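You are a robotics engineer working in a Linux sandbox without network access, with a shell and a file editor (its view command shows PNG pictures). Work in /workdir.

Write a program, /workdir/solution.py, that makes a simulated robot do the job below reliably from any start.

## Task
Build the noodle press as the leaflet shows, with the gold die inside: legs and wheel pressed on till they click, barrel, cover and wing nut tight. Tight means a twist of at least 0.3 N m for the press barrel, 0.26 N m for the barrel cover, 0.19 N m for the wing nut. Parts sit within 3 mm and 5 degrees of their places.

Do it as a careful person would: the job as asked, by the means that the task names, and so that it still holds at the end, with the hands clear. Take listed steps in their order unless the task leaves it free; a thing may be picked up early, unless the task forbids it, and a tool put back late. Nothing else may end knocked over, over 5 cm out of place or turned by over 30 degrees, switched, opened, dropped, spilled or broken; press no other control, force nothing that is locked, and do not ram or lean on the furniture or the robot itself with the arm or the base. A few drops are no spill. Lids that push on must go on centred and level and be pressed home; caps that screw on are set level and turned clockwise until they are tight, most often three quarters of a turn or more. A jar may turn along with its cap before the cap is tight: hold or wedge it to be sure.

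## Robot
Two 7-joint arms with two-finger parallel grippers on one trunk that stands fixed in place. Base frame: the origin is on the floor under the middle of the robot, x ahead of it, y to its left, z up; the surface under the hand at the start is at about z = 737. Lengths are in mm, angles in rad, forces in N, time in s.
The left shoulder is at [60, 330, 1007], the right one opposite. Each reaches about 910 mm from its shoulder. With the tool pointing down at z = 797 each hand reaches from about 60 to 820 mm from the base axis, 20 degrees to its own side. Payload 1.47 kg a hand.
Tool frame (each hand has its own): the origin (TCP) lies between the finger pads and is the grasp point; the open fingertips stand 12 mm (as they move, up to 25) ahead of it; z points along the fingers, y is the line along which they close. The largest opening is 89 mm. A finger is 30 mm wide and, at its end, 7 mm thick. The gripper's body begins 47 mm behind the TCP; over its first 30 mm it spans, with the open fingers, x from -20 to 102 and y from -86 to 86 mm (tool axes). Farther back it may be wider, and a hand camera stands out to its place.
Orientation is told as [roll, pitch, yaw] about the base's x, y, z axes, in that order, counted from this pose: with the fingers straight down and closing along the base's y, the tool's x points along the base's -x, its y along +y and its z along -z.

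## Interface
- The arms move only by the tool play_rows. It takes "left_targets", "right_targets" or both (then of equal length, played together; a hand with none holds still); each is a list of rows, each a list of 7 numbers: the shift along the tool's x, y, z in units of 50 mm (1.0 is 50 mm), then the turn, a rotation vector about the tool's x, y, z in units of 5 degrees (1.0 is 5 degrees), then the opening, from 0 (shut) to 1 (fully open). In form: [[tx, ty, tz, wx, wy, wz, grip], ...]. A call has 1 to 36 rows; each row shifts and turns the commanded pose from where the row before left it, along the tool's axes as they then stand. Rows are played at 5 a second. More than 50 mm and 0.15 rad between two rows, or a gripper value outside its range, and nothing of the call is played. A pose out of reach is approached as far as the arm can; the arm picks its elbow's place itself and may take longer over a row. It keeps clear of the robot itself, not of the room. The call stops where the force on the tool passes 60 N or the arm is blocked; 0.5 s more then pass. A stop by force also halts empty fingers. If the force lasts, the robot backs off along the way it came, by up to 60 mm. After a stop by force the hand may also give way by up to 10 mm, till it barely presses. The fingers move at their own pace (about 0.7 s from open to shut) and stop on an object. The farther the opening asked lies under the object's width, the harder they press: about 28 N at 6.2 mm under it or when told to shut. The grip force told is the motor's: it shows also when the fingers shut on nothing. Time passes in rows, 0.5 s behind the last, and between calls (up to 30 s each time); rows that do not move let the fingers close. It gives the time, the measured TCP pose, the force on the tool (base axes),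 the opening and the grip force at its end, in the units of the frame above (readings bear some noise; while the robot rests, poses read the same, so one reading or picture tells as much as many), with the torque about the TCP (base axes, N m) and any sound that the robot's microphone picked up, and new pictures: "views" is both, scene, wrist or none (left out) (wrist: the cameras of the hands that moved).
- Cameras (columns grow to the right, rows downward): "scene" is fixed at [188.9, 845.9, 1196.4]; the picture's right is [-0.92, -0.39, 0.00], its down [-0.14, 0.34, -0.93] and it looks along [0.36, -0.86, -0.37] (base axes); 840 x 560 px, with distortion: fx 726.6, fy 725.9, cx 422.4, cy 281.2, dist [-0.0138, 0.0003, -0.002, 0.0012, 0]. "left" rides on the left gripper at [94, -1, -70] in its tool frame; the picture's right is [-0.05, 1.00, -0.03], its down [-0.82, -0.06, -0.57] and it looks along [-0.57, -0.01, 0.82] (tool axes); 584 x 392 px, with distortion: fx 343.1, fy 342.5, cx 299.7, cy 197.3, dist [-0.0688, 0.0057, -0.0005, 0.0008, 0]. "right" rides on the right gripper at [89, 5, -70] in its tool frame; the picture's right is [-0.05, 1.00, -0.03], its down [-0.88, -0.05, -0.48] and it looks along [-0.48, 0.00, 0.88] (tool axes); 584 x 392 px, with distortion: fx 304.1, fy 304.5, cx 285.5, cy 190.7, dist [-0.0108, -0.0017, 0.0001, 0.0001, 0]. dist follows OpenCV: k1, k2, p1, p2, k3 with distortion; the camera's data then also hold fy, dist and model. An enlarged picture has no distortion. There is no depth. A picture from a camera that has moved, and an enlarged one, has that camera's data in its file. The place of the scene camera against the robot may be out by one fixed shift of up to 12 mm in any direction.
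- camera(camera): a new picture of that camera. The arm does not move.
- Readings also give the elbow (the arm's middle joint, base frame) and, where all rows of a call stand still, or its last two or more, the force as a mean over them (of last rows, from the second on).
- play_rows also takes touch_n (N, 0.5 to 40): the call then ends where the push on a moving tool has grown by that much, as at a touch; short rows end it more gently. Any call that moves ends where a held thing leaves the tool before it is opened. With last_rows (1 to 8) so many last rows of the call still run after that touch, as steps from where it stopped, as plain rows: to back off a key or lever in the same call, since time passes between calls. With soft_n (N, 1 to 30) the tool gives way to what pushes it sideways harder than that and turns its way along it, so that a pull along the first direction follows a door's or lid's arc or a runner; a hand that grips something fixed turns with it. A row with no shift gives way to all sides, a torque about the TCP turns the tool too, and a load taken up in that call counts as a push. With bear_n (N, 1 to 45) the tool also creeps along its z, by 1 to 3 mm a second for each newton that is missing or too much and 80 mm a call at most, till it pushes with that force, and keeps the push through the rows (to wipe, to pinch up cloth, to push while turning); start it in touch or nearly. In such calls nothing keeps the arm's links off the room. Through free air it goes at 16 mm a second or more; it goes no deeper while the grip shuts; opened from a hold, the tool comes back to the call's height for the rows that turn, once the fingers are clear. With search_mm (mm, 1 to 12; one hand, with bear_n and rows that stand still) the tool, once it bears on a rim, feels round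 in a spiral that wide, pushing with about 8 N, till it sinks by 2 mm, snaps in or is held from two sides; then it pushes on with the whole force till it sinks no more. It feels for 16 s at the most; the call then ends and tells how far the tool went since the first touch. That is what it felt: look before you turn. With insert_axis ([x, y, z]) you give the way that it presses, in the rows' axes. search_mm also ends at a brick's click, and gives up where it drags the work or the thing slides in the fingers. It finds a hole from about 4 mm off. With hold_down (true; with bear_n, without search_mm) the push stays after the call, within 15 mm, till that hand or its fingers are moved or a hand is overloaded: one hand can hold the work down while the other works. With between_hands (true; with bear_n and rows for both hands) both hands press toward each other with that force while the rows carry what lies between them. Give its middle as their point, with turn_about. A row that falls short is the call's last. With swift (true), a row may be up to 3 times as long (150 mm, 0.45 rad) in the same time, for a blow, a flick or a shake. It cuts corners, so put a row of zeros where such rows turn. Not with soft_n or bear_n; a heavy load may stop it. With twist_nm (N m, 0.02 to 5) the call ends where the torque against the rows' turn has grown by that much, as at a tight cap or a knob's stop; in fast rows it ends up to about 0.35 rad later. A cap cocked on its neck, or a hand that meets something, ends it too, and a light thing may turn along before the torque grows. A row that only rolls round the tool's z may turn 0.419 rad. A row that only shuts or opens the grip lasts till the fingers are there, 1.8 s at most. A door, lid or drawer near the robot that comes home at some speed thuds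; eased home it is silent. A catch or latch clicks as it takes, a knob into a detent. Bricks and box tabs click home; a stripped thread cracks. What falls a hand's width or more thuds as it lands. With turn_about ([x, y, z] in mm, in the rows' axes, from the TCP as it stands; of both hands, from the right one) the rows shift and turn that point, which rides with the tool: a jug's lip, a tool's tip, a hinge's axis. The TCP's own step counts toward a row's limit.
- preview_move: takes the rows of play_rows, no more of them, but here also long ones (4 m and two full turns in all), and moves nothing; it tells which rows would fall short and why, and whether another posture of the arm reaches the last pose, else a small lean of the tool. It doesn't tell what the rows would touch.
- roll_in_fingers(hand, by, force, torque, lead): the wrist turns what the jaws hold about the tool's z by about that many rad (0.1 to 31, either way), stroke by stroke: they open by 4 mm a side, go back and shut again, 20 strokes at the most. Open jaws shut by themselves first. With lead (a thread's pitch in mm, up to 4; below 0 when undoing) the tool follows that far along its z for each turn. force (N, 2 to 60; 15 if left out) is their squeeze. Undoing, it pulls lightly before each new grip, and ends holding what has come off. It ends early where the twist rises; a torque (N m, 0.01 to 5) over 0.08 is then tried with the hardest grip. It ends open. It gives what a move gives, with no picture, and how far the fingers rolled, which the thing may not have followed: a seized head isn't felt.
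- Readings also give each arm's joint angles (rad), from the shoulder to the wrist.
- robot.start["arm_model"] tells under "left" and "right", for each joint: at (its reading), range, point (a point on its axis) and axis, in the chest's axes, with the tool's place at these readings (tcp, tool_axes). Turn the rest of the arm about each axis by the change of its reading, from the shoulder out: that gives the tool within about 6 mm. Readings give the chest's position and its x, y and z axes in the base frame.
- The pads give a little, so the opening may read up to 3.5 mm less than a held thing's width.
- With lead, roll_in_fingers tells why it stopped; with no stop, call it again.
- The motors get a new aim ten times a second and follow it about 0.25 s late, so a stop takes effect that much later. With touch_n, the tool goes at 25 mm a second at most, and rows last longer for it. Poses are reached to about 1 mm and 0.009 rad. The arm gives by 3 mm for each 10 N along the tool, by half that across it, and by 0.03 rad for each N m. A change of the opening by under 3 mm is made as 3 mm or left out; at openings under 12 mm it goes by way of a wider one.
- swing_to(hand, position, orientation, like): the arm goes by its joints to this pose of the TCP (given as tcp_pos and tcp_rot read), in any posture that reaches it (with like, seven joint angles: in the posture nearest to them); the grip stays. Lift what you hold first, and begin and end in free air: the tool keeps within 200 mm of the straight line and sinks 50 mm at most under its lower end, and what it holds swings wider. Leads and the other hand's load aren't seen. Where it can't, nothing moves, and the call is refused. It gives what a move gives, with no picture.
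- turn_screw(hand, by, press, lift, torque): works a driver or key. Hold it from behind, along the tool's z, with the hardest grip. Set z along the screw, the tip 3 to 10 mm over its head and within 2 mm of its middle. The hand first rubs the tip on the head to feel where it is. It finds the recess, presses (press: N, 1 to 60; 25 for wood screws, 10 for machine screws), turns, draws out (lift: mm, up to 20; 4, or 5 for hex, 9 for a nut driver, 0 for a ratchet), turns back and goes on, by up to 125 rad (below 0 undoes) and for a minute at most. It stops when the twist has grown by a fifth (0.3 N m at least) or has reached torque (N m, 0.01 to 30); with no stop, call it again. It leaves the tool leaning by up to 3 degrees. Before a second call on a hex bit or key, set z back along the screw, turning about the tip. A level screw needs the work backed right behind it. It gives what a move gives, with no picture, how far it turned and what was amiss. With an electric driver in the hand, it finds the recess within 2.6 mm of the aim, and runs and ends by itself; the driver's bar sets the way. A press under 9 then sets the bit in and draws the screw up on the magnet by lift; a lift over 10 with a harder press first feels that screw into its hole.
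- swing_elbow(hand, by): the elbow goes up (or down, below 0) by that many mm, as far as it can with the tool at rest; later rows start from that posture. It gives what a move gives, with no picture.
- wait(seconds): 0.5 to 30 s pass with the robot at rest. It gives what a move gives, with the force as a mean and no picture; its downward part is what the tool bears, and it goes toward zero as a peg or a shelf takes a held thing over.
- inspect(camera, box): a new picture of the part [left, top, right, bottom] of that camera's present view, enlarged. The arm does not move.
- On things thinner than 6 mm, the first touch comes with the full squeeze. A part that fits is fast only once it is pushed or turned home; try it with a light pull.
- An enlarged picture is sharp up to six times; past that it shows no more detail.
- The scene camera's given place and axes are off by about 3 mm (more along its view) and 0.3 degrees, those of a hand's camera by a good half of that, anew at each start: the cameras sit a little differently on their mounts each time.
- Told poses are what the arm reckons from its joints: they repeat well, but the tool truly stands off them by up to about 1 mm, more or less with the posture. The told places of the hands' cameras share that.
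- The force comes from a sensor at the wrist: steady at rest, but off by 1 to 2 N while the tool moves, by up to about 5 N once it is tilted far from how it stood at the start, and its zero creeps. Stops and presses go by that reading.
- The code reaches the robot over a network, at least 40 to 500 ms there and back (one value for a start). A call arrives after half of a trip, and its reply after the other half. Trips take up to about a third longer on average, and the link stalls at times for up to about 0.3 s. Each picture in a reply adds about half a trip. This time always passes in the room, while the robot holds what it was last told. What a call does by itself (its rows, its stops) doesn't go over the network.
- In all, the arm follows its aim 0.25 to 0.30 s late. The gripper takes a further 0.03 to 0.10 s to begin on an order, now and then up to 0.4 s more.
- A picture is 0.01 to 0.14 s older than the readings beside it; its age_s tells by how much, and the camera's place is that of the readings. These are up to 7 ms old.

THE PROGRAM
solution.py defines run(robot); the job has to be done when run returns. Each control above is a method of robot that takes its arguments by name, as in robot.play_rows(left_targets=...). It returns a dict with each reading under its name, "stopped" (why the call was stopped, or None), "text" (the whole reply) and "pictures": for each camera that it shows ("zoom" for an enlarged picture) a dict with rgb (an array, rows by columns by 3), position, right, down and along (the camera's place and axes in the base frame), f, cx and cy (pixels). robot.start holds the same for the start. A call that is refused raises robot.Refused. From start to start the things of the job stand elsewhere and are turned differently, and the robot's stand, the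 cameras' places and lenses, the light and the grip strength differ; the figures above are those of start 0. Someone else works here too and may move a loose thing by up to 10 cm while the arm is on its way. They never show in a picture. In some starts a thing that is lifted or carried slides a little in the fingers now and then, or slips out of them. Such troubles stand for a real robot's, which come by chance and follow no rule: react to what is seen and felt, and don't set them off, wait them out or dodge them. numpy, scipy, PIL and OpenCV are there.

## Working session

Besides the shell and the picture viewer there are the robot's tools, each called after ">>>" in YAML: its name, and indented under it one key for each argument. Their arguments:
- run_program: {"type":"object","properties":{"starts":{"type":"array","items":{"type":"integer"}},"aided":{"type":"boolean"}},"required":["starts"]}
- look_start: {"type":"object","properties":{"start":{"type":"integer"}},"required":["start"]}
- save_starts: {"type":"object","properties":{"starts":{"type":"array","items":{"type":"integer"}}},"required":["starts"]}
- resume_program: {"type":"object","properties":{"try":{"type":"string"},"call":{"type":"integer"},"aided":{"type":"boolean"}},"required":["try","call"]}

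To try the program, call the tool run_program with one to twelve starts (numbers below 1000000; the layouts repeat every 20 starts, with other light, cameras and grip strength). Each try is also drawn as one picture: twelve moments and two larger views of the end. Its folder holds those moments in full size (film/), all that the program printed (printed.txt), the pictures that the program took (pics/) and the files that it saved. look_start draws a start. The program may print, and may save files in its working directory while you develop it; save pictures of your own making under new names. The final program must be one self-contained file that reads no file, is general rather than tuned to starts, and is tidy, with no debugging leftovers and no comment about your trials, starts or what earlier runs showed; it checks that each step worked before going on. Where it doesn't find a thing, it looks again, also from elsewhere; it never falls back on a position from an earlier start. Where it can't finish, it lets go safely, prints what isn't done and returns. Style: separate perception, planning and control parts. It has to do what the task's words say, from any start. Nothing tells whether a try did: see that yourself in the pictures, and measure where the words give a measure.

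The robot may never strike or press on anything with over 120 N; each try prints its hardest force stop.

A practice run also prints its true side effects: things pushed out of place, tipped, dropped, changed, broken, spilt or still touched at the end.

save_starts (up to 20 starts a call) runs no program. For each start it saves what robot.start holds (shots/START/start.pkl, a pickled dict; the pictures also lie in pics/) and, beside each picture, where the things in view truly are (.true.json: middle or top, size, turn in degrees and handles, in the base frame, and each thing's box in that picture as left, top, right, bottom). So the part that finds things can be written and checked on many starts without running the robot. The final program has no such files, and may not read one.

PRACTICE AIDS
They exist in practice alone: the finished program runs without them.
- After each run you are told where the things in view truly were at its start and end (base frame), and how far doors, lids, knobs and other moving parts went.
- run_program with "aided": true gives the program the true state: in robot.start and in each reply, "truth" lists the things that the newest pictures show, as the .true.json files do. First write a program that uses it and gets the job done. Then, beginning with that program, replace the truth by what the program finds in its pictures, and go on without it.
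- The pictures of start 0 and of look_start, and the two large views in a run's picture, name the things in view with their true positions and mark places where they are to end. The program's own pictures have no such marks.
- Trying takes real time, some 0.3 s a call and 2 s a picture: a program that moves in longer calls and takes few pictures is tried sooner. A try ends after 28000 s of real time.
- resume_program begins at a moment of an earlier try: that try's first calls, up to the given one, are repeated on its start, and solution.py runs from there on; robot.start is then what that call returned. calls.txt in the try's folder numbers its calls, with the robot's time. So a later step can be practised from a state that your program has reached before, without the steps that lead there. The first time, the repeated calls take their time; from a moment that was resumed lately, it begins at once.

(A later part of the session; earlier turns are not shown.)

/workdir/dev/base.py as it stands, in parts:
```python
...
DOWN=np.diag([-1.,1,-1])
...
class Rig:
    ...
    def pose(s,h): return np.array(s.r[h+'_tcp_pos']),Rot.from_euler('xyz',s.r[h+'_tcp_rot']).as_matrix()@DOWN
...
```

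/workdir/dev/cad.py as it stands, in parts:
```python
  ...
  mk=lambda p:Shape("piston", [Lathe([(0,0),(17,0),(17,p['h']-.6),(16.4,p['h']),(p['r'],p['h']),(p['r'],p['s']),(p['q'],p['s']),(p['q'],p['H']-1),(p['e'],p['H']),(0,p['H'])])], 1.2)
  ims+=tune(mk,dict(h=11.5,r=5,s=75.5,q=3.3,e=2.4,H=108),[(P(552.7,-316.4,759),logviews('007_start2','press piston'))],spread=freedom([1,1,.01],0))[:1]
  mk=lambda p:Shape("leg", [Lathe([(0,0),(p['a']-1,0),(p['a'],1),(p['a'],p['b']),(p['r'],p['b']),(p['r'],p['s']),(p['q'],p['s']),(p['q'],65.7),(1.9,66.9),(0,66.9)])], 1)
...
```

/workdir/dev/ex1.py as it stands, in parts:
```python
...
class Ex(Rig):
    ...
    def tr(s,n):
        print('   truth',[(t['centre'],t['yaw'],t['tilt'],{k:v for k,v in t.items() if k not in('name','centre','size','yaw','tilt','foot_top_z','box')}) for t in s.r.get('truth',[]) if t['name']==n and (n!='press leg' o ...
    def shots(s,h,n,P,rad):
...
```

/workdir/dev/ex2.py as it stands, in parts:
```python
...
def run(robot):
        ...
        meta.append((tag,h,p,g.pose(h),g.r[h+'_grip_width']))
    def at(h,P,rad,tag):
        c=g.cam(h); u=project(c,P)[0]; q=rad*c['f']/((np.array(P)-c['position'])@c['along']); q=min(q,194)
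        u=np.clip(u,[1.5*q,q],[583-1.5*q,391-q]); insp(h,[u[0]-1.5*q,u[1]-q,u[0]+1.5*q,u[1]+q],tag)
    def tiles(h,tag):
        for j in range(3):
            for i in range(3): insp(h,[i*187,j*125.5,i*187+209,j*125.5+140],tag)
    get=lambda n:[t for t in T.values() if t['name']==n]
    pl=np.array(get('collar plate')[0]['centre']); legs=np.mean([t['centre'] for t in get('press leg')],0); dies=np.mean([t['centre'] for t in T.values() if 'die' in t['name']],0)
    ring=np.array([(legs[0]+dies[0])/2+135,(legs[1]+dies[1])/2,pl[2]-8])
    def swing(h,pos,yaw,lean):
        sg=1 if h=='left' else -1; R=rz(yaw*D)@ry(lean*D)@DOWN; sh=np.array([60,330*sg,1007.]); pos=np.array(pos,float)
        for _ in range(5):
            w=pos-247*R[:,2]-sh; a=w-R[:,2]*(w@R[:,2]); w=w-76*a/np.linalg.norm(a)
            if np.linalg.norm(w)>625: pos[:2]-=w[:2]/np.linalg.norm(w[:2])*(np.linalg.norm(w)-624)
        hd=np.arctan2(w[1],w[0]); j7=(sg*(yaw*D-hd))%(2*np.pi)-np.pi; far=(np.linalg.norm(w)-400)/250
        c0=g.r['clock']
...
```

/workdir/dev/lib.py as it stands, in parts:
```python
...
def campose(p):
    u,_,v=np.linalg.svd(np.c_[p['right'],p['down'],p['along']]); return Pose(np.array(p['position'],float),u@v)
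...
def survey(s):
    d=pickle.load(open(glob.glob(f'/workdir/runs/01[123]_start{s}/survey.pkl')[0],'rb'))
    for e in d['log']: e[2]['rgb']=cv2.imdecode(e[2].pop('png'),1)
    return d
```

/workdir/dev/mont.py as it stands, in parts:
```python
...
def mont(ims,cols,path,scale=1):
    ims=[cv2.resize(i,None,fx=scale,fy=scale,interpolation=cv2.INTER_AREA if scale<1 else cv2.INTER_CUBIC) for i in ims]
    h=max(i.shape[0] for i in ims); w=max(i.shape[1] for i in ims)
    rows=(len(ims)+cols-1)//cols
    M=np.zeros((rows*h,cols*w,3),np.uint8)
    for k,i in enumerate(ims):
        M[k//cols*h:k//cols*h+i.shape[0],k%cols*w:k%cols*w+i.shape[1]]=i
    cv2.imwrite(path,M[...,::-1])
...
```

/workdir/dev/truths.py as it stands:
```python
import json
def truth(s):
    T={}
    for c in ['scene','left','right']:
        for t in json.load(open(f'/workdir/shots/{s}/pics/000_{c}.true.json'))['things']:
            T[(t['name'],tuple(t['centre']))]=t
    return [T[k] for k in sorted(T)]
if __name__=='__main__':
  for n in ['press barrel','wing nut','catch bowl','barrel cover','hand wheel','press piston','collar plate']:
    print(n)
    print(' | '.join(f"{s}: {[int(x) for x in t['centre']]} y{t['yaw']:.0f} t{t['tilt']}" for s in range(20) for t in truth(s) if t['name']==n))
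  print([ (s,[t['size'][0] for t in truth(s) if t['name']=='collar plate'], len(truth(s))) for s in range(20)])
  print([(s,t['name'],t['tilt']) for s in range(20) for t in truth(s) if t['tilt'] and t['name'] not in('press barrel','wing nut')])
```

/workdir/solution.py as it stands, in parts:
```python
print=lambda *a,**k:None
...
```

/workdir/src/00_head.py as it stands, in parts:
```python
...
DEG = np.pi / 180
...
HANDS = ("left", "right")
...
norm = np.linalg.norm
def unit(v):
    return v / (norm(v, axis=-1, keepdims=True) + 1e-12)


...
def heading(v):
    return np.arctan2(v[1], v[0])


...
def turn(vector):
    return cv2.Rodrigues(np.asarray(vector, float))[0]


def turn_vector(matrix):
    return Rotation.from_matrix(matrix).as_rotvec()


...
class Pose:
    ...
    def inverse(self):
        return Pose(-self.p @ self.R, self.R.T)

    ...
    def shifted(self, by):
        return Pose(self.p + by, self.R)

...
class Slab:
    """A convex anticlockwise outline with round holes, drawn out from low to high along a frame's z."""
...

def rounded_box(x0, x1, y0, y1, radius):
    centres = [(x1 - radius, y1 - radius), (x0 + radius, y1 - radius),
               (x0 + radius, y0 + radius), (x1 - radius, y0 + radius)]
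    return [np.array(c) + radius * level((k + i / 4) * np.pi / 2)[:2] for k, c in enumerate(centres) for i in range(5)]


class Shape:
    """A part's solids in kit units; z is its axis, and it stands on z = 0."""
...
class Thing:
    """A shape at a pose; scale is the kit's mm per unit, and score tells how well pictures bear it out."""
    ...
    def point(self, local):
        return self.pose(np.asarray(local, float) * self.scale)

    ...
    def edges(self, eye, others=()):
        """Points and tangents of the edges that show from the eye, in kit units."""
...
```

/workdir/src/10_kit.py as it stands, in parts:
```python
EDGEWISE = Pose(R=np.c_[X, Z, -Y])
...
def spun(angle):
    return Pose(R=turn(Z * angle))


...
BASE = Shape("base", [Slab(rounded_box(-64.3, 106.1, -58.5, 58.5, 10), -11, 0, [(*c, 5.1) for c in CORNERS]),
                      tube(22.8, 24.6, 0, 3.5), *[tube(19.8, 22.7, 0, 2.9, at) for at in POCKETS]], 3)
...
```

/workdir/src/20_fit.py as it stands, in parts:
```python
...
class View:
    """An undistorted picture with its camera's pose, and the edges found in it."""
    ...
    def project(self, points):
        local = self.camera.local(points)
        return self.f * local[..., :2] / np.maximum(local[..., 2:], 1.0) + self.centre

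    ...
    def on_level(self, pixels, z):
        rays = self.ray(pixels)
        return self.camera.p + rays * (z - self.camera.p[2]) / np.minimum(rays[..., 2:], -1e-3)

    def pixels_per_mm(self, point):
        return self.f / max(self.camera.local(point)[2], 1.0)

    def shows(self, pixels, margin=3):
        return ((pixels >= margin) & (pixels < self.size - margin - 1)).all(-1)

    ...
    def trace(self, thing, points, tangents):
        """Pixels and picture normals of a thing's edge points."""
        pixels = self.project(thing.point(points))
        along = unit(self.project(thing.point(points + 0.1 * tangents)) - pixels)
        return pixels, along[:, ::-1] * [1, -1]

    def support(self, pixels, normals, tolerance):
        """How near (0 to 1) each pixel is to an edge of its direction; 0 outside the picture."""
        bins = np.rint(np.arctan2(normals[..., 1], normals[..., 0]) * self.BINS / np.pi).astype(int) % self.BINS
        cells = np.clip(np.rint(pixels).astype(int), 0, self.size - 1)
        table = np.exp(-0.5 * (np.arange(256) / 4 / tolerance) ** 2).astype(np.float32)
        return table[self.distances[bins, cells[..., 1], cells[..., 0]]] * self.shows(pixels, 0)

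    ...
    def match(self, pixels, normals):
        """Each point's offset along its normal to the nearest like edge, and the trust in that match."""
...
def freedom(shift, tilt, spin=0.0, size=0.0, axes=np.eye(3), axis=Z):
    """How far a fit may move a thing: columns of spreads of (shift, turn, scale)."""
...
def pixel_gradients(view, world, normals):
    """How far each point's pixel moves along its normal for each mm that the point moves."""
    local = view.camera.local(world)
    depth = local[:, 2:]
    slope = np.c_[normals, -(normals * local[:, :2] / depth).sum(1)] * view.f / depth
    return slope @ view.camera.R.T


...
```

View /workdir/pics/m.png

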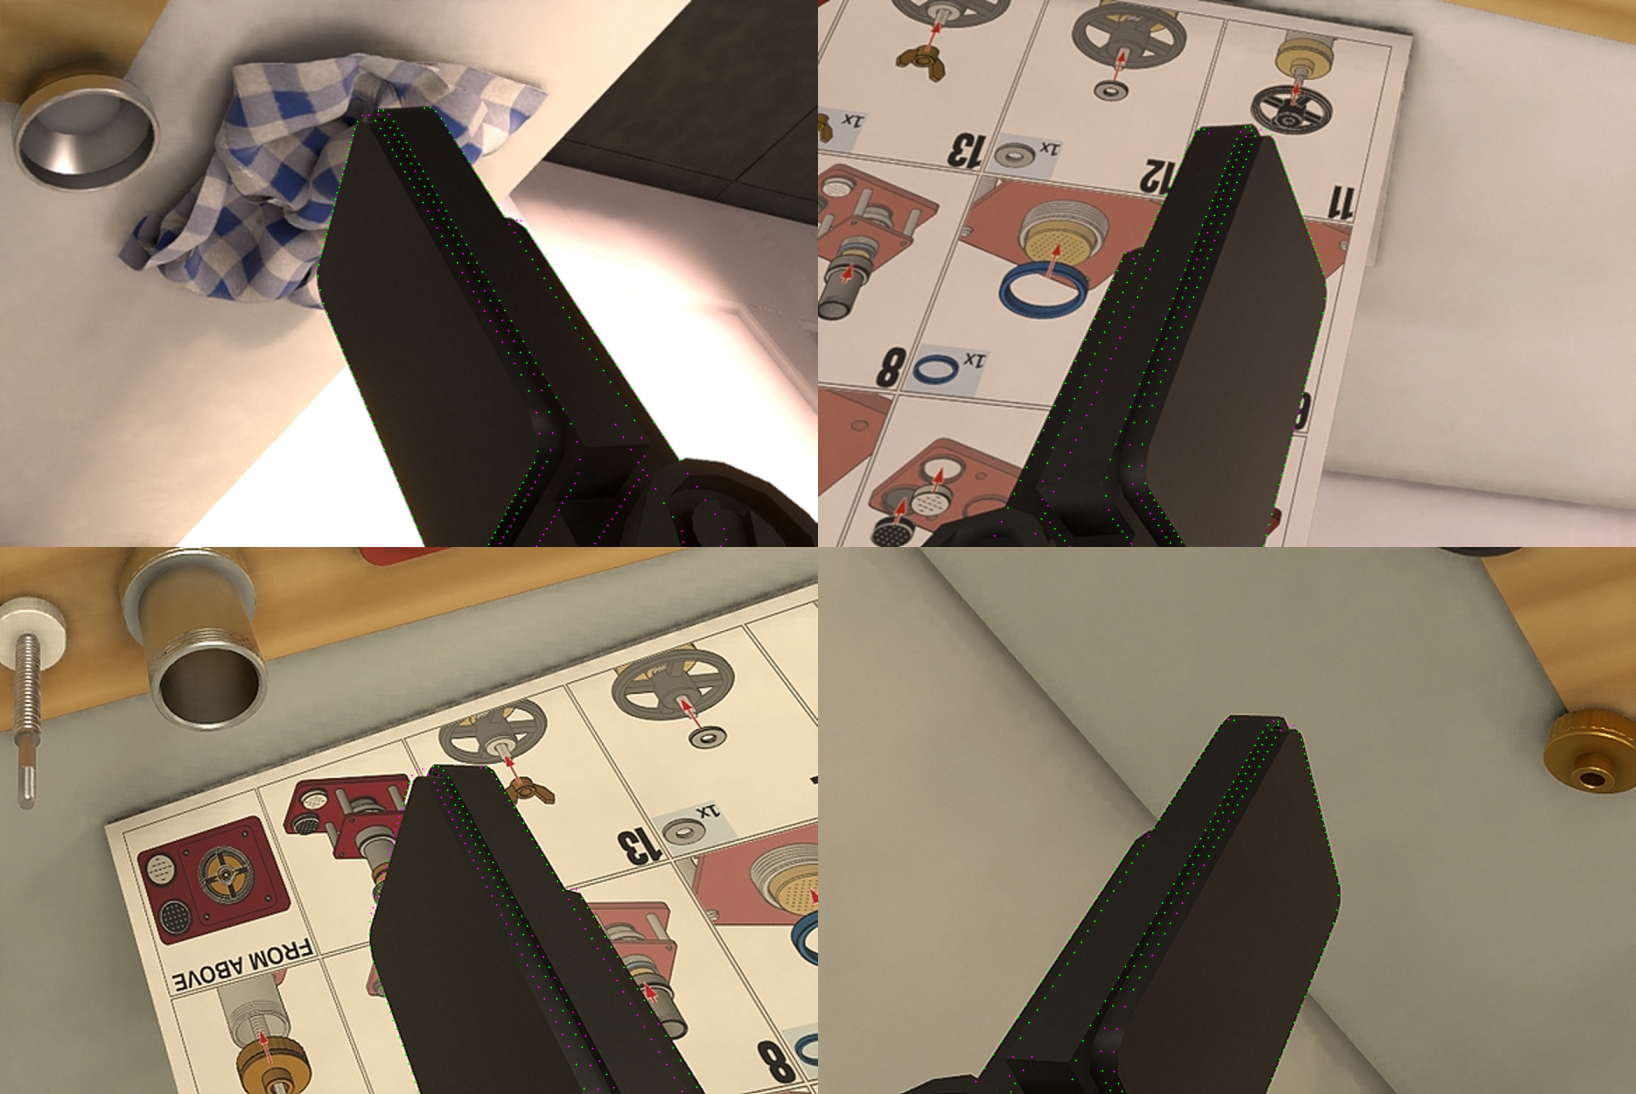

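```bash
cd /workdir && python - <<'E'
s=open('src/00_head.py').read()
s=s.replace('''def rounded_box(''','''class Strokes:
    """Straight edges with no body behind them."""

    def __init__(self, ends):
        self.ends = np.array(ends, float)

    def creases(self, step):
        for a, b in self.ends:
            points = np.linspace(a, b, int(norm(b - a) / step) + 1)
            yield points, np.tile(unit(b - a), (len(points), 1))

    def outlines(self, eye, step):
        return ()

    def blocks(self, points, rays):
        return np.zeros(len(points), bool)


def rounded_box(''')
open('src/00_head.py','w').write(s)
E
cat > dev/a.py <<'E'
from lib import *
sets=[]
for s in range(20):
    d=survey(s)
    for h in HANDS:
        E=[e for e in d['log'] if e[0]=='finger' and e[1]==h]; T=Pose(*E[0][3])
        sets.append((s,h,[View(e[2],T.inverse()@campose(e[2])) for e in E],E[0][4]))
L=np.array([[(-15.45,0,-33),(-15.45,0,-5)],[(-11,0,-.5),(11,0,-.5)],[(14,2.8,-1),(14,6,-1)],[(15,6.95,-4),(15,6.95,-12)],[(12.4,10.05,-18),(12.4,10.05,-33)]])
ax=[0,2,2,1,1]
mk=lambda L:Shape('j',[Strokes(spun(a)(L+[0,44.4,12])) for a in(0,np.pi)],.5)
for it in range(5):
    S=mk(L); F=[fit(Thing(S,Pose(),1),V,freedom(2,.003,.003),reach=5,slack=.02) for s,h,V,w in sets]
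    P=np.array([f.pose.p for f in F]); print(P.mean(0),P.std(0),np.mean([f.score for f in F]),np.min([f.score for f in F]),np.std([turn_vector(f.pose.R)/DEG for f in F],0),np.mean([turn_vector(f.pose.R)/DEG for f in F],0))
    for i in range(5):
        A=[];b=[]
        for f,q in zip(F,sets):
            for a,v in zip((0,np.pi),q[2]):
                t=np.linspace(0,1,20); pts=spun(a)(L[i,0]+np.outer(t,L[i,1]-L[i,0])+[0,44.4,12]); u,n=v.trace(f,pts,unit(pts[-1]-pts[0])); o,w=v.match(u,n); w=w*np.exp(-.5*o**2/2)*v.shows(u)
                g=pixel_gradients(v,f.point(pts),n)@spun(a).R[:,ax[i]]; A.append(np.c_[g*(1-t),g*t]*w[:,None]); b.append(o*w)
        x=np.linalg.lstsq(np.vstack(A),np.concatenate(b),rcond=None)[0]; L[i,:,ax[i]]+=x.mean() if i!=4 else x
        if it==4: print(i,x,np.std(np.concatenate(b)))
print(L.tolist())
for f,q in zip(F,sets): print(q[0],q[1][0],f.pose.p,round(f.score,2),end=' | ')
E
time python dev/a.py
```

```text
[ 0.56  0.58 -0.6 ] [1.44 1.08 1.97] 0.8077138037031281 0.7483613836353739 [0.57 0.12 0.17] [-0.04  0.05 -0.15]
[ 0.57  0.59 -0.59] [1.44 1.08 1.97] 0.8104373236223654 0.7462460236236659 [0.57 0.13 0.17] [-0.04  0.03 -0.15]
[ 0.62  0.57 -0.58] [1.43 1.07 1.97] 0.812518493358537 0.7530614882563279 [0.57 0.13 0.17] [-0.05  0.02 -0.13]
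[ 0.61  0.59 -0.58] [1.41 1.09 1.97] 0.8129338196655264 0.7590000624688517 [0.58 0.14 0.18] [-0.03  0.01 -0.12]
[ 0.66  0.57 -0.56] [1.43 1.07 1.97] 0.8128056308386793 0.7543658148571895 [0.58 0.14 0.18] [-0.05 -0.01 -0.1 ]
0 [-0.06  0.08] 0.45090516879078907
1 [ 0.01 -0.03] 0.28903543983619484
2 [0.01 0.03] 0.3645734209242107
3 [0.04 0.01] 0.4569742243759627
4 [-0.02 -0.01] 0.35881583661819627
[[[-15.363959617659312, 0.0, -33.0], [-15.363959617659312, 0.0, -5.0]], [[-11.0, 0.0, -0.5531143462465129], [11.0, 0.0, -0.5531143462465129]], [[14.0, 2.8, -0.8724627553905654], [14.0, 6.0, -0.8724627553905654]], [[15.0, 7.116393330878154, -4.0], [15.0, 7.116393330878154, -12.0]], [[12.4, 9.895123508568192, -18.0], [12.4, 9.982982888564733, -33.0]]]
0 l [ 0.92  0.87 -1.59] 0.83 | 0 r [0.86 1.61 0.74] 0.79 | 1 l [ 2.58 -0.49  0.34] 0.85 | 1 r [ 0.86  1.98 -2.63] 0.85 | 2 l [ 1.87 -1.01 -0.06] 0.78 | 2 r [ 0.95  1.56 -1.86] 0.8 | 3 l [1.05 1.48 0.88] 0.78 | 3 r [-1.63 -0.05 -0.15] 0.86 | 4 l [-0.62 -1.88  0.68] 0.81 | 4 r [ 2.11  1.28 -1.88] 0.81 | 5 l [-0.76  0.69 -0.77] 0.8 | 5 r [-0.16  0.75 -0.1 ] 0.86 | 6 l [-0.82 -0.16  1.04] 0.85 | 6 r [ 0.22  0.68 -0.1 ] 0.86 | 7 l [ 5.5  -1.68 -0.69] 0.79 | 7 r [-0.45 -0.86 -2.82] 0.85 | 8 l [ 1.81 -0.69 -1.74] 0.84 | 8 r [-0.57  0.42  1.33] 0.77 | 9 l [ 0.28  0.63 -0.36] 0.8 | 9 r [ 1.1   0.93 -3.62] 0.83 | 10 l [1.27 0.3  1.29] 0.78 | 10 r [-0.12  0.79 -2.79] 0.75 | 11 l [ 2.11  0.95 -2.37] 0.78 | 11 r [ 0.19  3.21 -1.19] 0.76 | 12 l [0.76 0.43 0.04] 0.78 | 12 r [ 2.24  2.95 -0.87] 0.81 | 13 l [-1.05  0.8   2.36] 0.82 | 13 r [ 0.82  0.37 -3.88] 0.82 | 14 l [ 3.1 -1.2 -2.4] 0.84 | 14 r [-0.02  1.06  0.74] 0.84 | 15 l [ 1.25 -0.32 -2.13] 0.79 | 15 r [-0.79  0.87  3.76] 0.79 | 16 l [ 1.56  0.95 -3.69] 0.79 | 16 r [-1.54  0.    2.74] 0.8 | 17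 l [ 1.68  1.23 -3.44] 0.83 | 17 r [ 1.44  0.7  -1.71] 0.89 | 18 l [-0.42  0.38  2.17] 0.82 | 18 r [ 1.18  2.2  -2.49] 0.81 | 19 l [-0.44  0.58  3.11] 0.76 | 19 r [-1.97  0.57  1.56] 0.82 | 
real	0m18.962s
user	0m18.279s
sys	0m0.530s
```

```bash
cd /workdir && cat > dev/a.py <<'E'
from lib import *
L=np.array([[(-15.36,0,-33),(-15.36,0,-5)],[(-11,0,-.55),(11,0,-.55)],[(14,2.8,-.87),(14,6,-.87)],[(15,7.1,-4),(15,7.1,-12)],[(12.4,9.9,-18),(12.4,10,-33)]])
S=Shape('f',[Strokes(L)],.5)
for s in (0,2,7,11,12,6,15):
    d=survey(s)
    for h in HANDS:
        out=[]
        for tag in('finger','A','B'):
            E=[e for e in d['log'] if e[0]==tag and e[1]==h]; T=Pose(*E[0][3]); V=[View(e[2],T.inverse()@campose(e[2])) for e in E][-3:]
            if tag=='finger': G=[fit(Thing(S,spun(a)@Pose(np.array([0,44.4,12])),1),[v],freedom([.01,2,2],0),reach=5,slack=.02) for a,v in zip((0,np.pi),V)]; V0=V
            F=[fit(g,V,freedom([.01,2,2],0),reach=0,slack=.01) for g in G]
            out.append(' '.join('%5.2f %5.2f (%.2f)'%(f.pose.p[1]-np.sign(f.pose.p[1])*44.4,f.pose.p[2]-12,f.score) for f in F))
        F=[fit(g,[v],freedom(2,.02,.02),reach=0,slack=.01) for g,v in zip(G,V0)]
        print(s,h[0],' | '.join(out[::2]),*[(turn_vector(f.pose.R@g.pose.R.T)/DEG).round(1) for f,g in zip(F,G)],[round(f.score,2) for f in F])
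E
time python dev/a.py
```

```text
0 l  1.28 -0.16 (0.85)  0.49 -1.54 (0.72) |  1.34 -0.41 (0.77)  0.61 -1.52 (0.75) [-0.3 -1.1  0.4] [ 0.2 -0.3 -0.2] [0.99, 0.72]
0 r  1.78  0.05 (0.95)  0.72  3.37 (0.75) |  1.85  0.45 (0.95)  0.62  3.79 (0.64) [-0.3 -1.1  0.2] [-0.5  0.6  0.5] [0.96, 0.75]
2 l  0.18  1.22 (0.95) -2.21  2.98 (0.64) | -0.30  1.19 (0.97) -2.30  2.60 (0.64) [-0.5 -0.8  0.4] [-0.9  1.8  1.4] [0.98, 0.65]
2 r  1.87 -2.24 (0.93)  0.72  0.47 (0.72) |  1.54 -1.75 (0.93)  0.82 -0.23 (0.66) [-0.2  0.1 -0.3] [ 1.  -1.8 -1.4] [0.93, 0.77]
7 l  0.55  3.14 (0.77) -5.48  6.15 (0.56) |  0.61  2.91 (0.78) -5.61  6.28 (0.58) [-0.3  1.6 -0.1] [-0.  -1.  -0.7] [0.82, 0.59]
7 r -0.95 -2.59 (0.95) -0.52 -3.85 (0.76) | -0.99 -3.19 (0.93) -1.40 -1.79 (0.52) [-0.3  0.  -0. ] [0.  0.2 0.4] [0.98, 0.77]
11 l  2.02  0.36 (0.86) -0.29 -1.01 (0.65) |  2.37  0.84 (0.90) -0.26 -0.63 (0.64) [-1.2  0.3  0.3] [-0.   0.2 -0. ] [0.9, 0.65]
11 r  3.56 -1.18 (0.87)  1.76  2.06 (0.63) |  3.70 -0.78 (0.92)  1.66  2.63 (0.37) [-0.8 -0.3 -0.1] [ 0.4 -0.6 -0.7] [0.96, 0.65]
12 l  1.29  1.76 (0.94)  0.14  0.23 (0.66) |  1.32  2.29 (0.94) -0.06  0.90 (0.59) [-0.7 -0.4  0.3] [ 0.6 -1.4 -1.1] [0.96, 0.68]
12 r  4.01  0.10 (0.93)  1.16  2.92 (0.76) |  3.73  0.49 (0.91)  1.60  1.70 (0.77) [-0.1 -1.   0.1] [-0.1  0.  -0.1] [0.95, 0.76]
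6 l -0.56  0.99 (0.98)  0.43 -0.61 (0.76) | -1.20  0.53 (0.98)  0.35 -1.33 (0.85) [-0.4 -0.9  0.2] [-0.1 -0.1  0. ] [0.99, 0.76]
6 r  1.02  0.93 (0.97)  0.67 -0.50 (0.80) |  1.05  0.82 (0.97)  0.72 -0.88 (0.69) [-0.9 -0.7  0.4] [0.  0.2 0. ] [0.98, 0.8]
15 l  0.22 -0.52 (0.74) -1.05 -1.58 (0.67) |  0.26 -0.63 (0.78) -1.22 -1.49 (0.56) [-1.3  0.6 -0.1] [-0.7  0.9  0.8] [0.82, 0.68]
15 r  0.53  2.08 (0.79)  0.86  5.08 (0.69) |  0.38  2.01 (0.80)  0.87  4.62 (0.62) [-0.6 -0.6 -0. ] [-0.2  0.8  0.5] [0.97, 0.68]
real	0m5.799s
user	0m5.883s
sys	0m0.095s
```

```bash
cd /workdir && cat > dev/a.py <<'E'
from lib import *
sets=[]
for s in range(20):
    d=survey(s)
    for h in HANDS:
        E=[e for e in d['log'] if e[0]=='finger' and e[1]==h]; T=Pose(*E[0][3])
        sets.append((s,h,[View(e[2],T.inverse()@campose(e[2])) for e in E],E[0][4]))
L=np.array([[(-15.45,0,-33),(-15.45,0,-5)],[(-11,0,-.5),(11,0,-.5)],[(14,2.8,-1),(14,6,-1)],[(15,6.95,-4),(15,6.95,-12)],[(12.4,10.05,-18),(12.4,10.05,-33)]])
ax=[0,2,2,1,1]
mk=lambda L:Shape('j',[Strokes((L+[0,44.4,12])*[1,a,1]) for a in(1,-1)],.5)
for it in range(6):
    S=mk(L); F=[fit(Thing(S,Pose(),1),V,freedom(2,.003,.003),reach=5,slack=.02) for s,h,V,w in sets]
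    P=np.array([f.pose.p for f in F]); print(P.mean(0),P.std(0),np.mean([f.score for f in F]),np.min([f.score for f in F]),np.std([turn_vector(f.pose.R)/DEG for f in F],0),np.mean([turn_vector(f.pose.R)/DEG for f in F],0))
    for i in range(5):
        A=[];b=[]
        for f,q in zip(F,sets):
            for a,v in zip((1,-1),q[2]):
                t=np.linspace(0,1,20); pts=(L[i,0]+np.outer(t,L[i,1]-L[i,0])+[0,44.4,12])*[1,a,1]; u,n=v.trace(f,pts,unit(pts[-1]-pts[0])); o,w=v.match(u,n); w=w*np.exp(-.5*o**2/2)*v.shows(u)
                g=pixel_gradients(v,f.point(pts),n)[:,ax[i]]*[1,a,1][ax[i]]; A.append(np.c_[g*(1-t),g*t]*w[:,None]); b.append(o*w)
        x=np.linalg.lstsq(np.vstack(A),np.concatenate(b),rcond=None)[0]; L[i,:,ax[i]]+=x.mean() if i!=4 else x
        if it==5: print(i,x,np.std(np.concatenate(b)))
print(L.round(2).tolist())
for f,q in list(zip(F,sets))[:8]: print(q[0],q[1][0],f.pose.p,round(f.score,2),end=' | ')
print(P[::2].mean(0),P[1::2].mean(0))
E
time python dev/a.py
```

```text
[ 0.77  0.53 -0.54] [1.49 1.21 1.98] 0.9298267873953974 0.8615103529799337 [0.21 0.22 0.15] [-0.11  0.15 -0.06]
[ 0.75  0.54 -0.49] [1.5  1.21 1.97] 0.9515904791031474 0.8945907973674118 [0.21 0.23 0.17] [-0.1   0.13 -0.05]
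[ 0.72  0.55 -0.48] [1.5  1.21 1.96] 0.957395838971529 0.9030623707721485 [0.22 0.24 0.18] [-0.09  0.09 -0.04]
[ 0.7   0.55 -0.47] [1.5  1.21 1.96] 0.9586200106834799 0.8999372984292653 [0.22 0.25 0.18] [-0.08  0.06 -0.04]
[ 0.69  0.55 -0.46] [1.5  1.21 1.96] 0.9588539703312893 0.8980002829437029 [0.22 0.25 0.18] [-0.08  0.04 -0.04]
[ 0.69  0.55 -0.46] [1.5  1.2  1.96] 0.9592805167807636 0.8973784605035161 [0.22 0.25 0.18] [-0.08  0.03 -0.04]
0 [0.01 0.  ] 0.33286051214427537
1 [-0.02  0.01] 0.25268265450915217
2 [ 0.01 -0.  ] 0.3993578461206212
3 [0.   0.01] 0.48892538980022643
4 [ 0. -0.] 0.5045784725496708
[[[-15.23, 0.0, -33.0], [-15.23, 0.0, -5.0]], [[-11.0, 0.0, -0.64], [11.0, 0.0, -0.64]], [[14.0, 2.8, -0.56], [14.0, 6.0, -0.56]], [[15.0, 7.0, -4.0], [15.0, 7.0, -12.0]], [[12.4, 9.95, -18.0], [12.4, 10.02, -33.0]]]
0 l [ 1.68  0.43 -1.54] 0.95 | 0 r [-0.71  2.23  0.89] 0.98 | 1 l [ 3.26 -0.76  0.39] 0.99 | 1 r [ 1.57  1.64 -2.58] 0.99 | 2 l [ 1.07 -0.66 -0.03] 0.96 | 2 r [-0.68  2.18 -1.73] 0.97 | 3 l [1.67 1.26 1.01] 0.96 | 3 r [-0.86 -0.44 -0.03] 0.98 | [ 1.5  -0.1  -0.26] [-0.13  1.21 -0.66]
real	0m19.735s
user	0m19.458s
sys	0m0.435s
```

```bash
cd /workdir && cat >> src/10_kit.py <<'E'

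FULL_OPENING = 88.8
FINGER = Shape("finger", [Slab(rounded_box(-15.5, 15.5, -0.3, 7.5, 0)[::5], -15, 0),
                          Slab(rounded_box(-15.5, 15.5, -70, 0, 0)[::5], -7.5, 0.3, frame=EDGEWISE),
                          Slab(rounded_box(-14, 14, -70, -14, 0)[::5], -11, -7.5, frame=EDGEWISE),
                          Slab(rounded_box(-17, 17, -70, -37, 0)[::5], -32, -11, frame=EDGEWISE)], 10)
FINGER_OUTLINE = np.array([[(-15.23, 0, -33), (-15.23, 0, -5)], [(-11, 0, -0.64), (11, 0, -0.64)],
                           [(14, 2.8, -0.56), (14, 6, -0.56)], [(15, 7, -4), (15, 7, -12)],
                           [(12.4, 9.95, -18), (12.4, 10.02, -33)]])


def fingertip(opening):
    """How far the fingertips stand ahead of the TCP; they swing on 55 mm links."""
    return np.sqrt(55 ** 2 - (opening / 2 - 8.935) ** 2) - 30.04
E
cat > src/22_camera.py <<'E'


def camera_pose(picture):
    u, _, v = np.linalg.svd(np.c_[picture["right"], picture["down"], picture["along"]])
    return Pose(np.array(picture["position"], float), u @ v)


class HandCamera:
    """A hand's camera: its lens, and its true place on the gripper."""

    def __init__(self, picture, tool):
        self.mount = tool.inverse() @ camera_pose(picture)
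        self.correction = Pose()
        self.size = np.array(picture["rgb"].shape[1::-1])
        self.f, self.centre = picture["f"], np.array([picture["cx"], picture["cy"]])
        self.barrel = picture.get("dist", [0])[0]

    def view(self, picture, tool, opening):
        pad = Pose(np.array([0, opening / 2, fingertip(opening)]))
        fingers = [Thing(FINGER, tool @ spun(a) @ pad, 1.0) for a in (0, np.pi)]
        return View(picture, camera_pose(picture) @ self.correction, fingers)

    def box(self, tool, points):
        """The part of the picture to enlarge so that it shows these points."""
        local = (tool @ self.mount).local(points)
        flat = np.clip(local[:, :2] / np.maximum(local[:, 2:], 1.0), -1.2, 1.2)
        pixels = self.f * flat * (1 + self.barrel * (flat ** 2).sum(1, keepdims=True)) + self.centre
        low, high = np.clip([pixels.min(0), pixels.max(0)], 0, self.size - 1)
        half = (self.size - 1) * np.clip(((high - low) / (self.size - 1)).max(), 1 / 6, 1) / 2
        middle = np.clip((low + high) / 2, half, self.size - 1 - half)
        return np.round([*(middle - half), *(middle + half)], 1).tolist()

    def tiles(self, count):
        """Overlapping boxes, count by count, that cover the picture."""
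        span = (self.size - 1) * min(1.0, 1.075 / count)
        lefts, tops = np.linspace(0, self.size - 1 - span, count).T
        return [np.round([x, y, x + span[0], y + span[1]], 1).tolist() for y in tops for x in lefts]

    def calibrate(self, views, tool, opening):
        """Sets the camera's place right by where it sees its own fingers; tells whether that worked."""
        outline = FINGER_OUTLINE + (0, opening / 2, fingertip(opening))
        jaws = Thing(Shape("jaws", [Strokes(outline * (1, side, 1)) for side in (1, -1)], 0.5), tool, 1.0)
        for view in views:
            view.fingers = []
        seen = max((fit(jaws, views, freedom(2, 0.003, 0.003), reach, slack=0.02, coarse=coarse)
                    for reach, coarse in ((5, 1), (0, 3))), key=lambda thing: thing.score)
        if seen.score < 0.75:
            return False
        true_mount = seen.pose.inverse() @ tool @ self.mount
        self.correction, self.mount = self.correction @ self.mount.inverse() @ true_mount, true_mount
        return True
E
cat >> dev/lib.py <<'E'
def surveyviews(s,cal=True):
    d=survey(s); st=d['start']; V={}
    for h in HANDS:
        cam=HandCamera(st['pictures'][h],Pose(np.array(st[h+'_tcp_pos']),Rotation.from_euler('xyz',st[h+'_tcp_rot']).as_matrix()@DOWN))
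        E=[e for e in d['log'] if e[0]=='finger' and e[1]==h]
        if cal: assert cam.calibrate([cam.view(e[2],Pose(*e[3]),e[4]) for e in E],Pose(*E[0][3]),E[0][4])
        for e in d['log']:
            if e[1]==h: V.setdefault(e[0],[]).append(cam.view(e[2],Pose(*e[3]),e[4]))
        p=dict(st['pictures'][h]); K=np.array([[p['f'],0,p['cx']-.5],[0,p['fy'],p['cy']-.5],[0,0,1]]); K2=K.copy(); K2[1,1]=p['f']
        p['rgb']=cv2.undistort(p['rgb'],K,np.array(p['dist']),None,K2)
        V.setdefault('start',[]).append(cam.view(p,Pose(np.array(st[h+'_tcp_pos']),Rotation.from_euler('xyz',st[h+'_tcp_rot']).as_matrix()@DOWN),88.8))
    return V,d['truth']
E
cat > src/24_search.py <<'E'


def showing(views, thing):
    """The views in which a good part of the thing lies."""
    return [v for v in views
            if v.camera.local(thing.middle)[2] > 30
            and v.shows(v.project(thing.middle), -0.6 * thing.extent * v.pixels_per_mm(thing.middle))]


def vote(view, thing, edgels, cell, count):
    """The likeliest level shifts of a thing in one view: each picture edge votes with each like edge of the thing."""
    rays, normals, lengths = edgels
    eye = view.camera.p
    centred = thing.at(thing.pose.shifted(view.on_level(view.size / 2, thing.middle[2]) - thing.middle))
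    points, tangents = centred.edges(eye)
    thin = slice(None, None, max(1, len(points) // 70))
    edge, mark = np.nonzero(np.abs(view.trace(centred, points[thin], tangents[thin])[1] @ normals.T) > 0.975)
    if len(edge) == 0:
        return []
    world = thing.point(points[thin])[edge]
    shifts = eye[:2] + rays[mark, :2] * (world[:, 2:] - eye[2]) / rays[mark, 2:] - world[:, :2]
    corner = shifts.min(0)
    cells = np.rint((shifts - corner) / cell).astype(int)
    size = cells.max(0) + 1
    tally = np.bincount(cells @ (size[1], 1), lengths[mark], size.prod()).reshape(size).astype(np.float32)
    tally = cv2.GaussianBlur(tally, (0, 0), 0.8) - 0.7 * cv2.blur(tally, (9, 9))
    peaks = np.argwhere((tally == cv2.dilate(tally, np.ones((9, 9)))) & (tally > 0))
    peaks = peaks[np.argsort(-tally[tuple(peaks.T)])[:count]]
    return [replace(thing, pose=thing.pose.shifted([*(corner + cell * peak), 0]),
                    score=tally[tuple(peak)] / len(points[thin]) / cell) for peak in peaks]
E
cat > dev/a.py <<'E'
from lib import *
def edg(v,z,keep,cell):
    pl,n,w=v.edgels; P=v.on_level(pl,z); k=keep(P); pl,n,w,P=pl[k],n[k],w[k],P[k]
    px=v.camera.local(P)[:,2]/v.f; thin=max(1,int(cell/np.median(px))) if len(px) else 1
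    return v.ray(pl)[::thin],n[::thin],(w*px*thin)[::thin]
R={}
for s in range(20):
    V,T=surveyviews(s); t0=time.time()
    C=[]
    for v in V['start']:
        e=edg(v,762,lambda P:(P[:,0]>250)&(P[:,0]<900)&(abs(P[:,1])<700),3)
        for a in np.arange(0,360,6): C+=[(c,v) for c in vote(v,Thing(BASE,Pose(np.array([0,0,762.]),turn(Z*a*DEG)),1.155),e,3,1)]
    C.sort(key=lambda c:-c[0].score); t1=time.time()
    F=[]
    for c,v in C[:5]:
        f=fit(c,[v],freedom([8,8,.1],0,.06,.04),reach=0,coarse=4,slack=.1)
        F.append(f)
    f=max(F,key=lambda f:f.score); v=C[F.index(f)][1]
    G=[]
    for k in np.linspace(.94,1.06,7):
        g=Thing(BASE,Pose(v.camera.p+k*(f.pose.p-v.camera.p),f.pose.R),f.scale*k); W=showing(V['A']+V['B'],g)
        G.append((np.mean(np.concatenate([w.support(*w.trace(g,*g.edges(w.camera.p)),5) for w in W])),g))
    g=max(G,key=lambda g:g[0])[1]
    g=fit(g,showing(V['A']+V['B'],g),freedom(5,0,.03,.02),reach=6,slack=1,coarse=2); g=fit(g,showing(V['A']+V['B'],g),freedom(5,0,.03,.02),reach=3,slack=1)
    pl=[t for t in T if t['name']=='collar plate'][0]; pi=[t for t in T if t['name']=='press piston'][0]
    print(s,[round(float(c.score),2) for c,v in C[:5]],[round(f.score,2) for f in F],g.pose.p,round(heading(g.pose.R[:,0])/DEG,1),round(g.scale,4),round(g.score,2),pl['size'][0],pi['size'][2],pi['foot_top_z'],round(t1-t0,1),round(time.time()-t1,1))
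    R[s]=(g.pose.p,g.pose.R,g.scale)
pickle.dump(R,open('dev/bases.pkl','wb'))
E
time python dev/a.py
```

```text
0 [0.21, 0.17, 0.15, 0.13, 0.12] [0.68, 0.72, 0.68, 0.29, 0.7] [599.65  19.68 759.53] -86.1 1.1368 0.62 115.0 124.0 [747.0, 871.0] 1.8 1.1
1 [0.15, 0.14, 0.13, 0.12, 0.11] [0.53, 0.26, 0.73, 0.26, 0.38] [ 588.87 -198.49  754.48] -93.6 1.1059 0.7 112.0 121.0 [740.0, 861.0] 1.8 1.2
2 [0.2, 0.18, 0.16, 0.15, 0.15] [0.66, 0.67, 0.28, 0.68, 0.25] [520.53 -50.67 769.35] -93.9 1.1719 0.63 118.0 127.0 [759.0, 886.0] 2.3 1.4
3 [0.14, 0.12, 0.11, 0.11, 0.1] [0.68, 0.72, 0.69, 0.29, 0.72] [ 596.9  -113.33  774.82] -86.1 1.148 0.6 117.0 126.0 [759.0, 886.0] 2.4 1.2
4 [0.21, 0.16, 0.13, 0.12, 0.11] [0.7, 0.31, 0.7, 0.74, 0.15] [611.49 -95.55 753.4 ] -95.1 1.1628 0.69 117.0 127.0 [741.0, 868.0] 1.7 1.2
5 [0.16, 0.15, 0.13, 0.1, 0.1] [0.69, 0.69, 0.7, 0.7, 0.3] [658.47  38.43 755.08] -87.5 1.1593 0.6 117.0 127.0 [744.0, 871.0] 2.3 1.2
6 [0.23, 0.16, 0.12, 0.12, 0.12] [0.7, 0.7, 0.31, 0.22, 0.27] [ 597.92 -147.49  771.07] -94.0 1.107 0.74 111.0 121.0 [758.0, 879.0] 1.8 1.4
7 [0.23, 0.19, 0.14, 0.14, 0.13] [0.61, 0.7, 0.69, 0.39, 0.31] [539.2   18.15 763.43] -83.2 1.1632 0.61 117.0 127.0 [749.0, 876.0] 2.5 1.6
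8 [0.13, 0.11, 0.11, 0.11, 0.11] [0.59, 0.16, 0.15, 0.15, 0.17] [595.02 -93.33 754.11] -85.0 1.1071 0.62 111.0 121.0 [743.0, 863.0] 1.9 1.2
9 [0.19, 0.18, 0.12, 0.11, 0.11] [0.68, 0.68, 0.2, 0.74, 0.18] [ 548.15 -189.05  753.71] -92.7 1.1884 0.68 120.0 130.0 [741.0, 871.0] 2.5 1.6
10 [0.18, 0.18, 0.11, 0.1, 0.1] [0.63, 0.63, 0.26, 0.26, 0.14] [687.3  -53.65 758.25] -86.9 1.1687 0.65 118.0 128.0 [745.0, 873.0] 2.2 1.4
11 [0.17, 0.12, 0.11, 0.11, 0.11] [0.7, 0.15, 0.19, 0.22, 0.24] [557.75 -55.78 753.85] -83.7 1.1203 0.7 113.0 122.0 [741.0, 864.0] 1.9 1.2
12 [0.19, 0.15, 0.14, 0.13, 0.13] [0.72, 0.72, 0.24, 0.24, 0.25] [ 592.8  -127.03  769.71] -87.0 1.1763 0.59 118.0 128.0 [759.0, 887.0] 1.7 1.2
13 [0.24, 0.22, 0.15, 0.15, 0.13] [0.69, 0.69, 0.74, 0.74, 0.18] [502.63 -70.6  767.7 ] -87.5 1.1408 0.65 115.0 124.0 [755.0, 879.0] 2.0 1.3
14 [0.14, 0.11, 0.11, 0.1, 0.1] [0.47, 0.63, 0.24, 0.31, 0.16] [584.42  59.75 752.53] -84.4 1.1142 0.68 112.0 122.0 [740.0, 862.0] 2.2 1.4
15 [0.21, 0.21, 0.16, 0.14, 0.14] [0.66, 0.67, 0.67, 0.33, 0.25] [ 545.38 -105.55  764.95] -87.7 1.1631 0.64 117.0 126.0 [754.0, 881.0] 2.3 1.4
16 [0.24, 0.19, 0.14, 0.13, 0.13] [0.67, 0.7, 0.67, 0.31, 0.4] [ 581.81 -151.15  759.17] -89.7 1.1899 0.67 119.0 129.0 [750.0, 879.0] 1.9 1.3
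17 [0.23, 0.18, 0.14, 0.13, 0.13] [0.67, 0.67, 0.69, 0.23, 0.25] [529.85   6.7  750.25] -88.5 1.1659 0.54 117.0 127.0 [741.0, 868.0] 1.8 1.1
18 [0.16, 0.15, 0.14, 0.13, 0.13] [0.7, 0.7, 0.72, 0.47, 0.26] [511.23   3.35 754.78] -92.6 1.1151 0.64 112.0 121.0 [745.0, 866.0] 1.8 1.3
19 [0.19, 0.15, 0.11, 0.11, 0.1] [0.68, 0.68, 0.28, 0.67, 0.67] [ 627.72 -100.7   755.66] -93.7 1.1529 0.61 116.0 126.0 [742.0, 868.0] 1.5 1.1
real	1m17.313s
user	1m50.472s
sys	0m0.590s
```

```bash
cd /workdir && cat > dev/a.py <<'E'
from lib import *
from scipy.optimize import least_squares
import base as B
d=survey(0); sc=d['start']['pictures']['scene']; l=d['start']['pictures']['left']; r=d['start']['pictures']['right']
def C(x):
    R=turn(Z*x[2])@turn(Y*x[3]); o=np.array([x[0],x[1],738]); return [o+R@np.array([0,a*x[4],b*x[5]]) for a,b in((1,1),(-1,1),(-1,0),(1,0))]
f=lambda x:np.r_[(B.project(sc,np.array(C(x)))-[(97,160),(263,113),(347,266),(231,374)]).ravel(),(B.project(l,np.array(C(x))[2:])-np.array([(40,268),(245,254)])/.85).ravel()]
o=least_squares(f,[730,0,0,.5,150,200]); print(o.x,np.degrees(o.x[2:4]),o.fun)
Bs=pickle.load(open('dev/bases.pkl','rb')); ims=[]
for s in range(20):
    V,T=surveyviews(s); p,R,k=Bs[s]; xs,ys=np.meshgrid(np.arange(-520,560,2.5),np.arange(330,-300,-2.5)); P=Pose(p,R)(np.stack([xs,ys,xs*0-21],-1)); im=np.zeros((*xs.shape,3),np.uint8)
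    for v in V['A']+V['B'][:3]+V['B'][9:12]:
        u=v.project(P).astype(np.float32); m=v.shows(u); a=cv2.remap(cv2.GaussianBlur(v.rgb,(0,0),1.5),u[...,0],u[...,1],1); m&=(a.max(-1)>45)|(im.max(-1)==0); im[m]=a[m]
    for x in range(-500,501,100): cv2.line(im,(int((x+520)/2.5),0),(int((x+520)/2.5),8),(0,255,0))
    for y in range(-200,301,100): cv2.line(im,(0,int((330-y)/2.5)),(8,int((330-y)/2.5)),(0,255,0))
    ims.append(cv2.putText(im,str(s),(10,240),0,.7,(255,255,0),2))
mont(ims,4,'pics/m.png')
E
time python dev/a.py
```

```text
[767.96 -26.5    0.11   0.49 210.81 309.4 ] [ 6.2  28.11] [-0.56  1.13  0.71 -1.5   1.15  2.19 -5.82  3.04  0.55  2.33 -7.45 -7.54]
real	0m18.361s
user	0m17.466s
sys	0m1.065s
```

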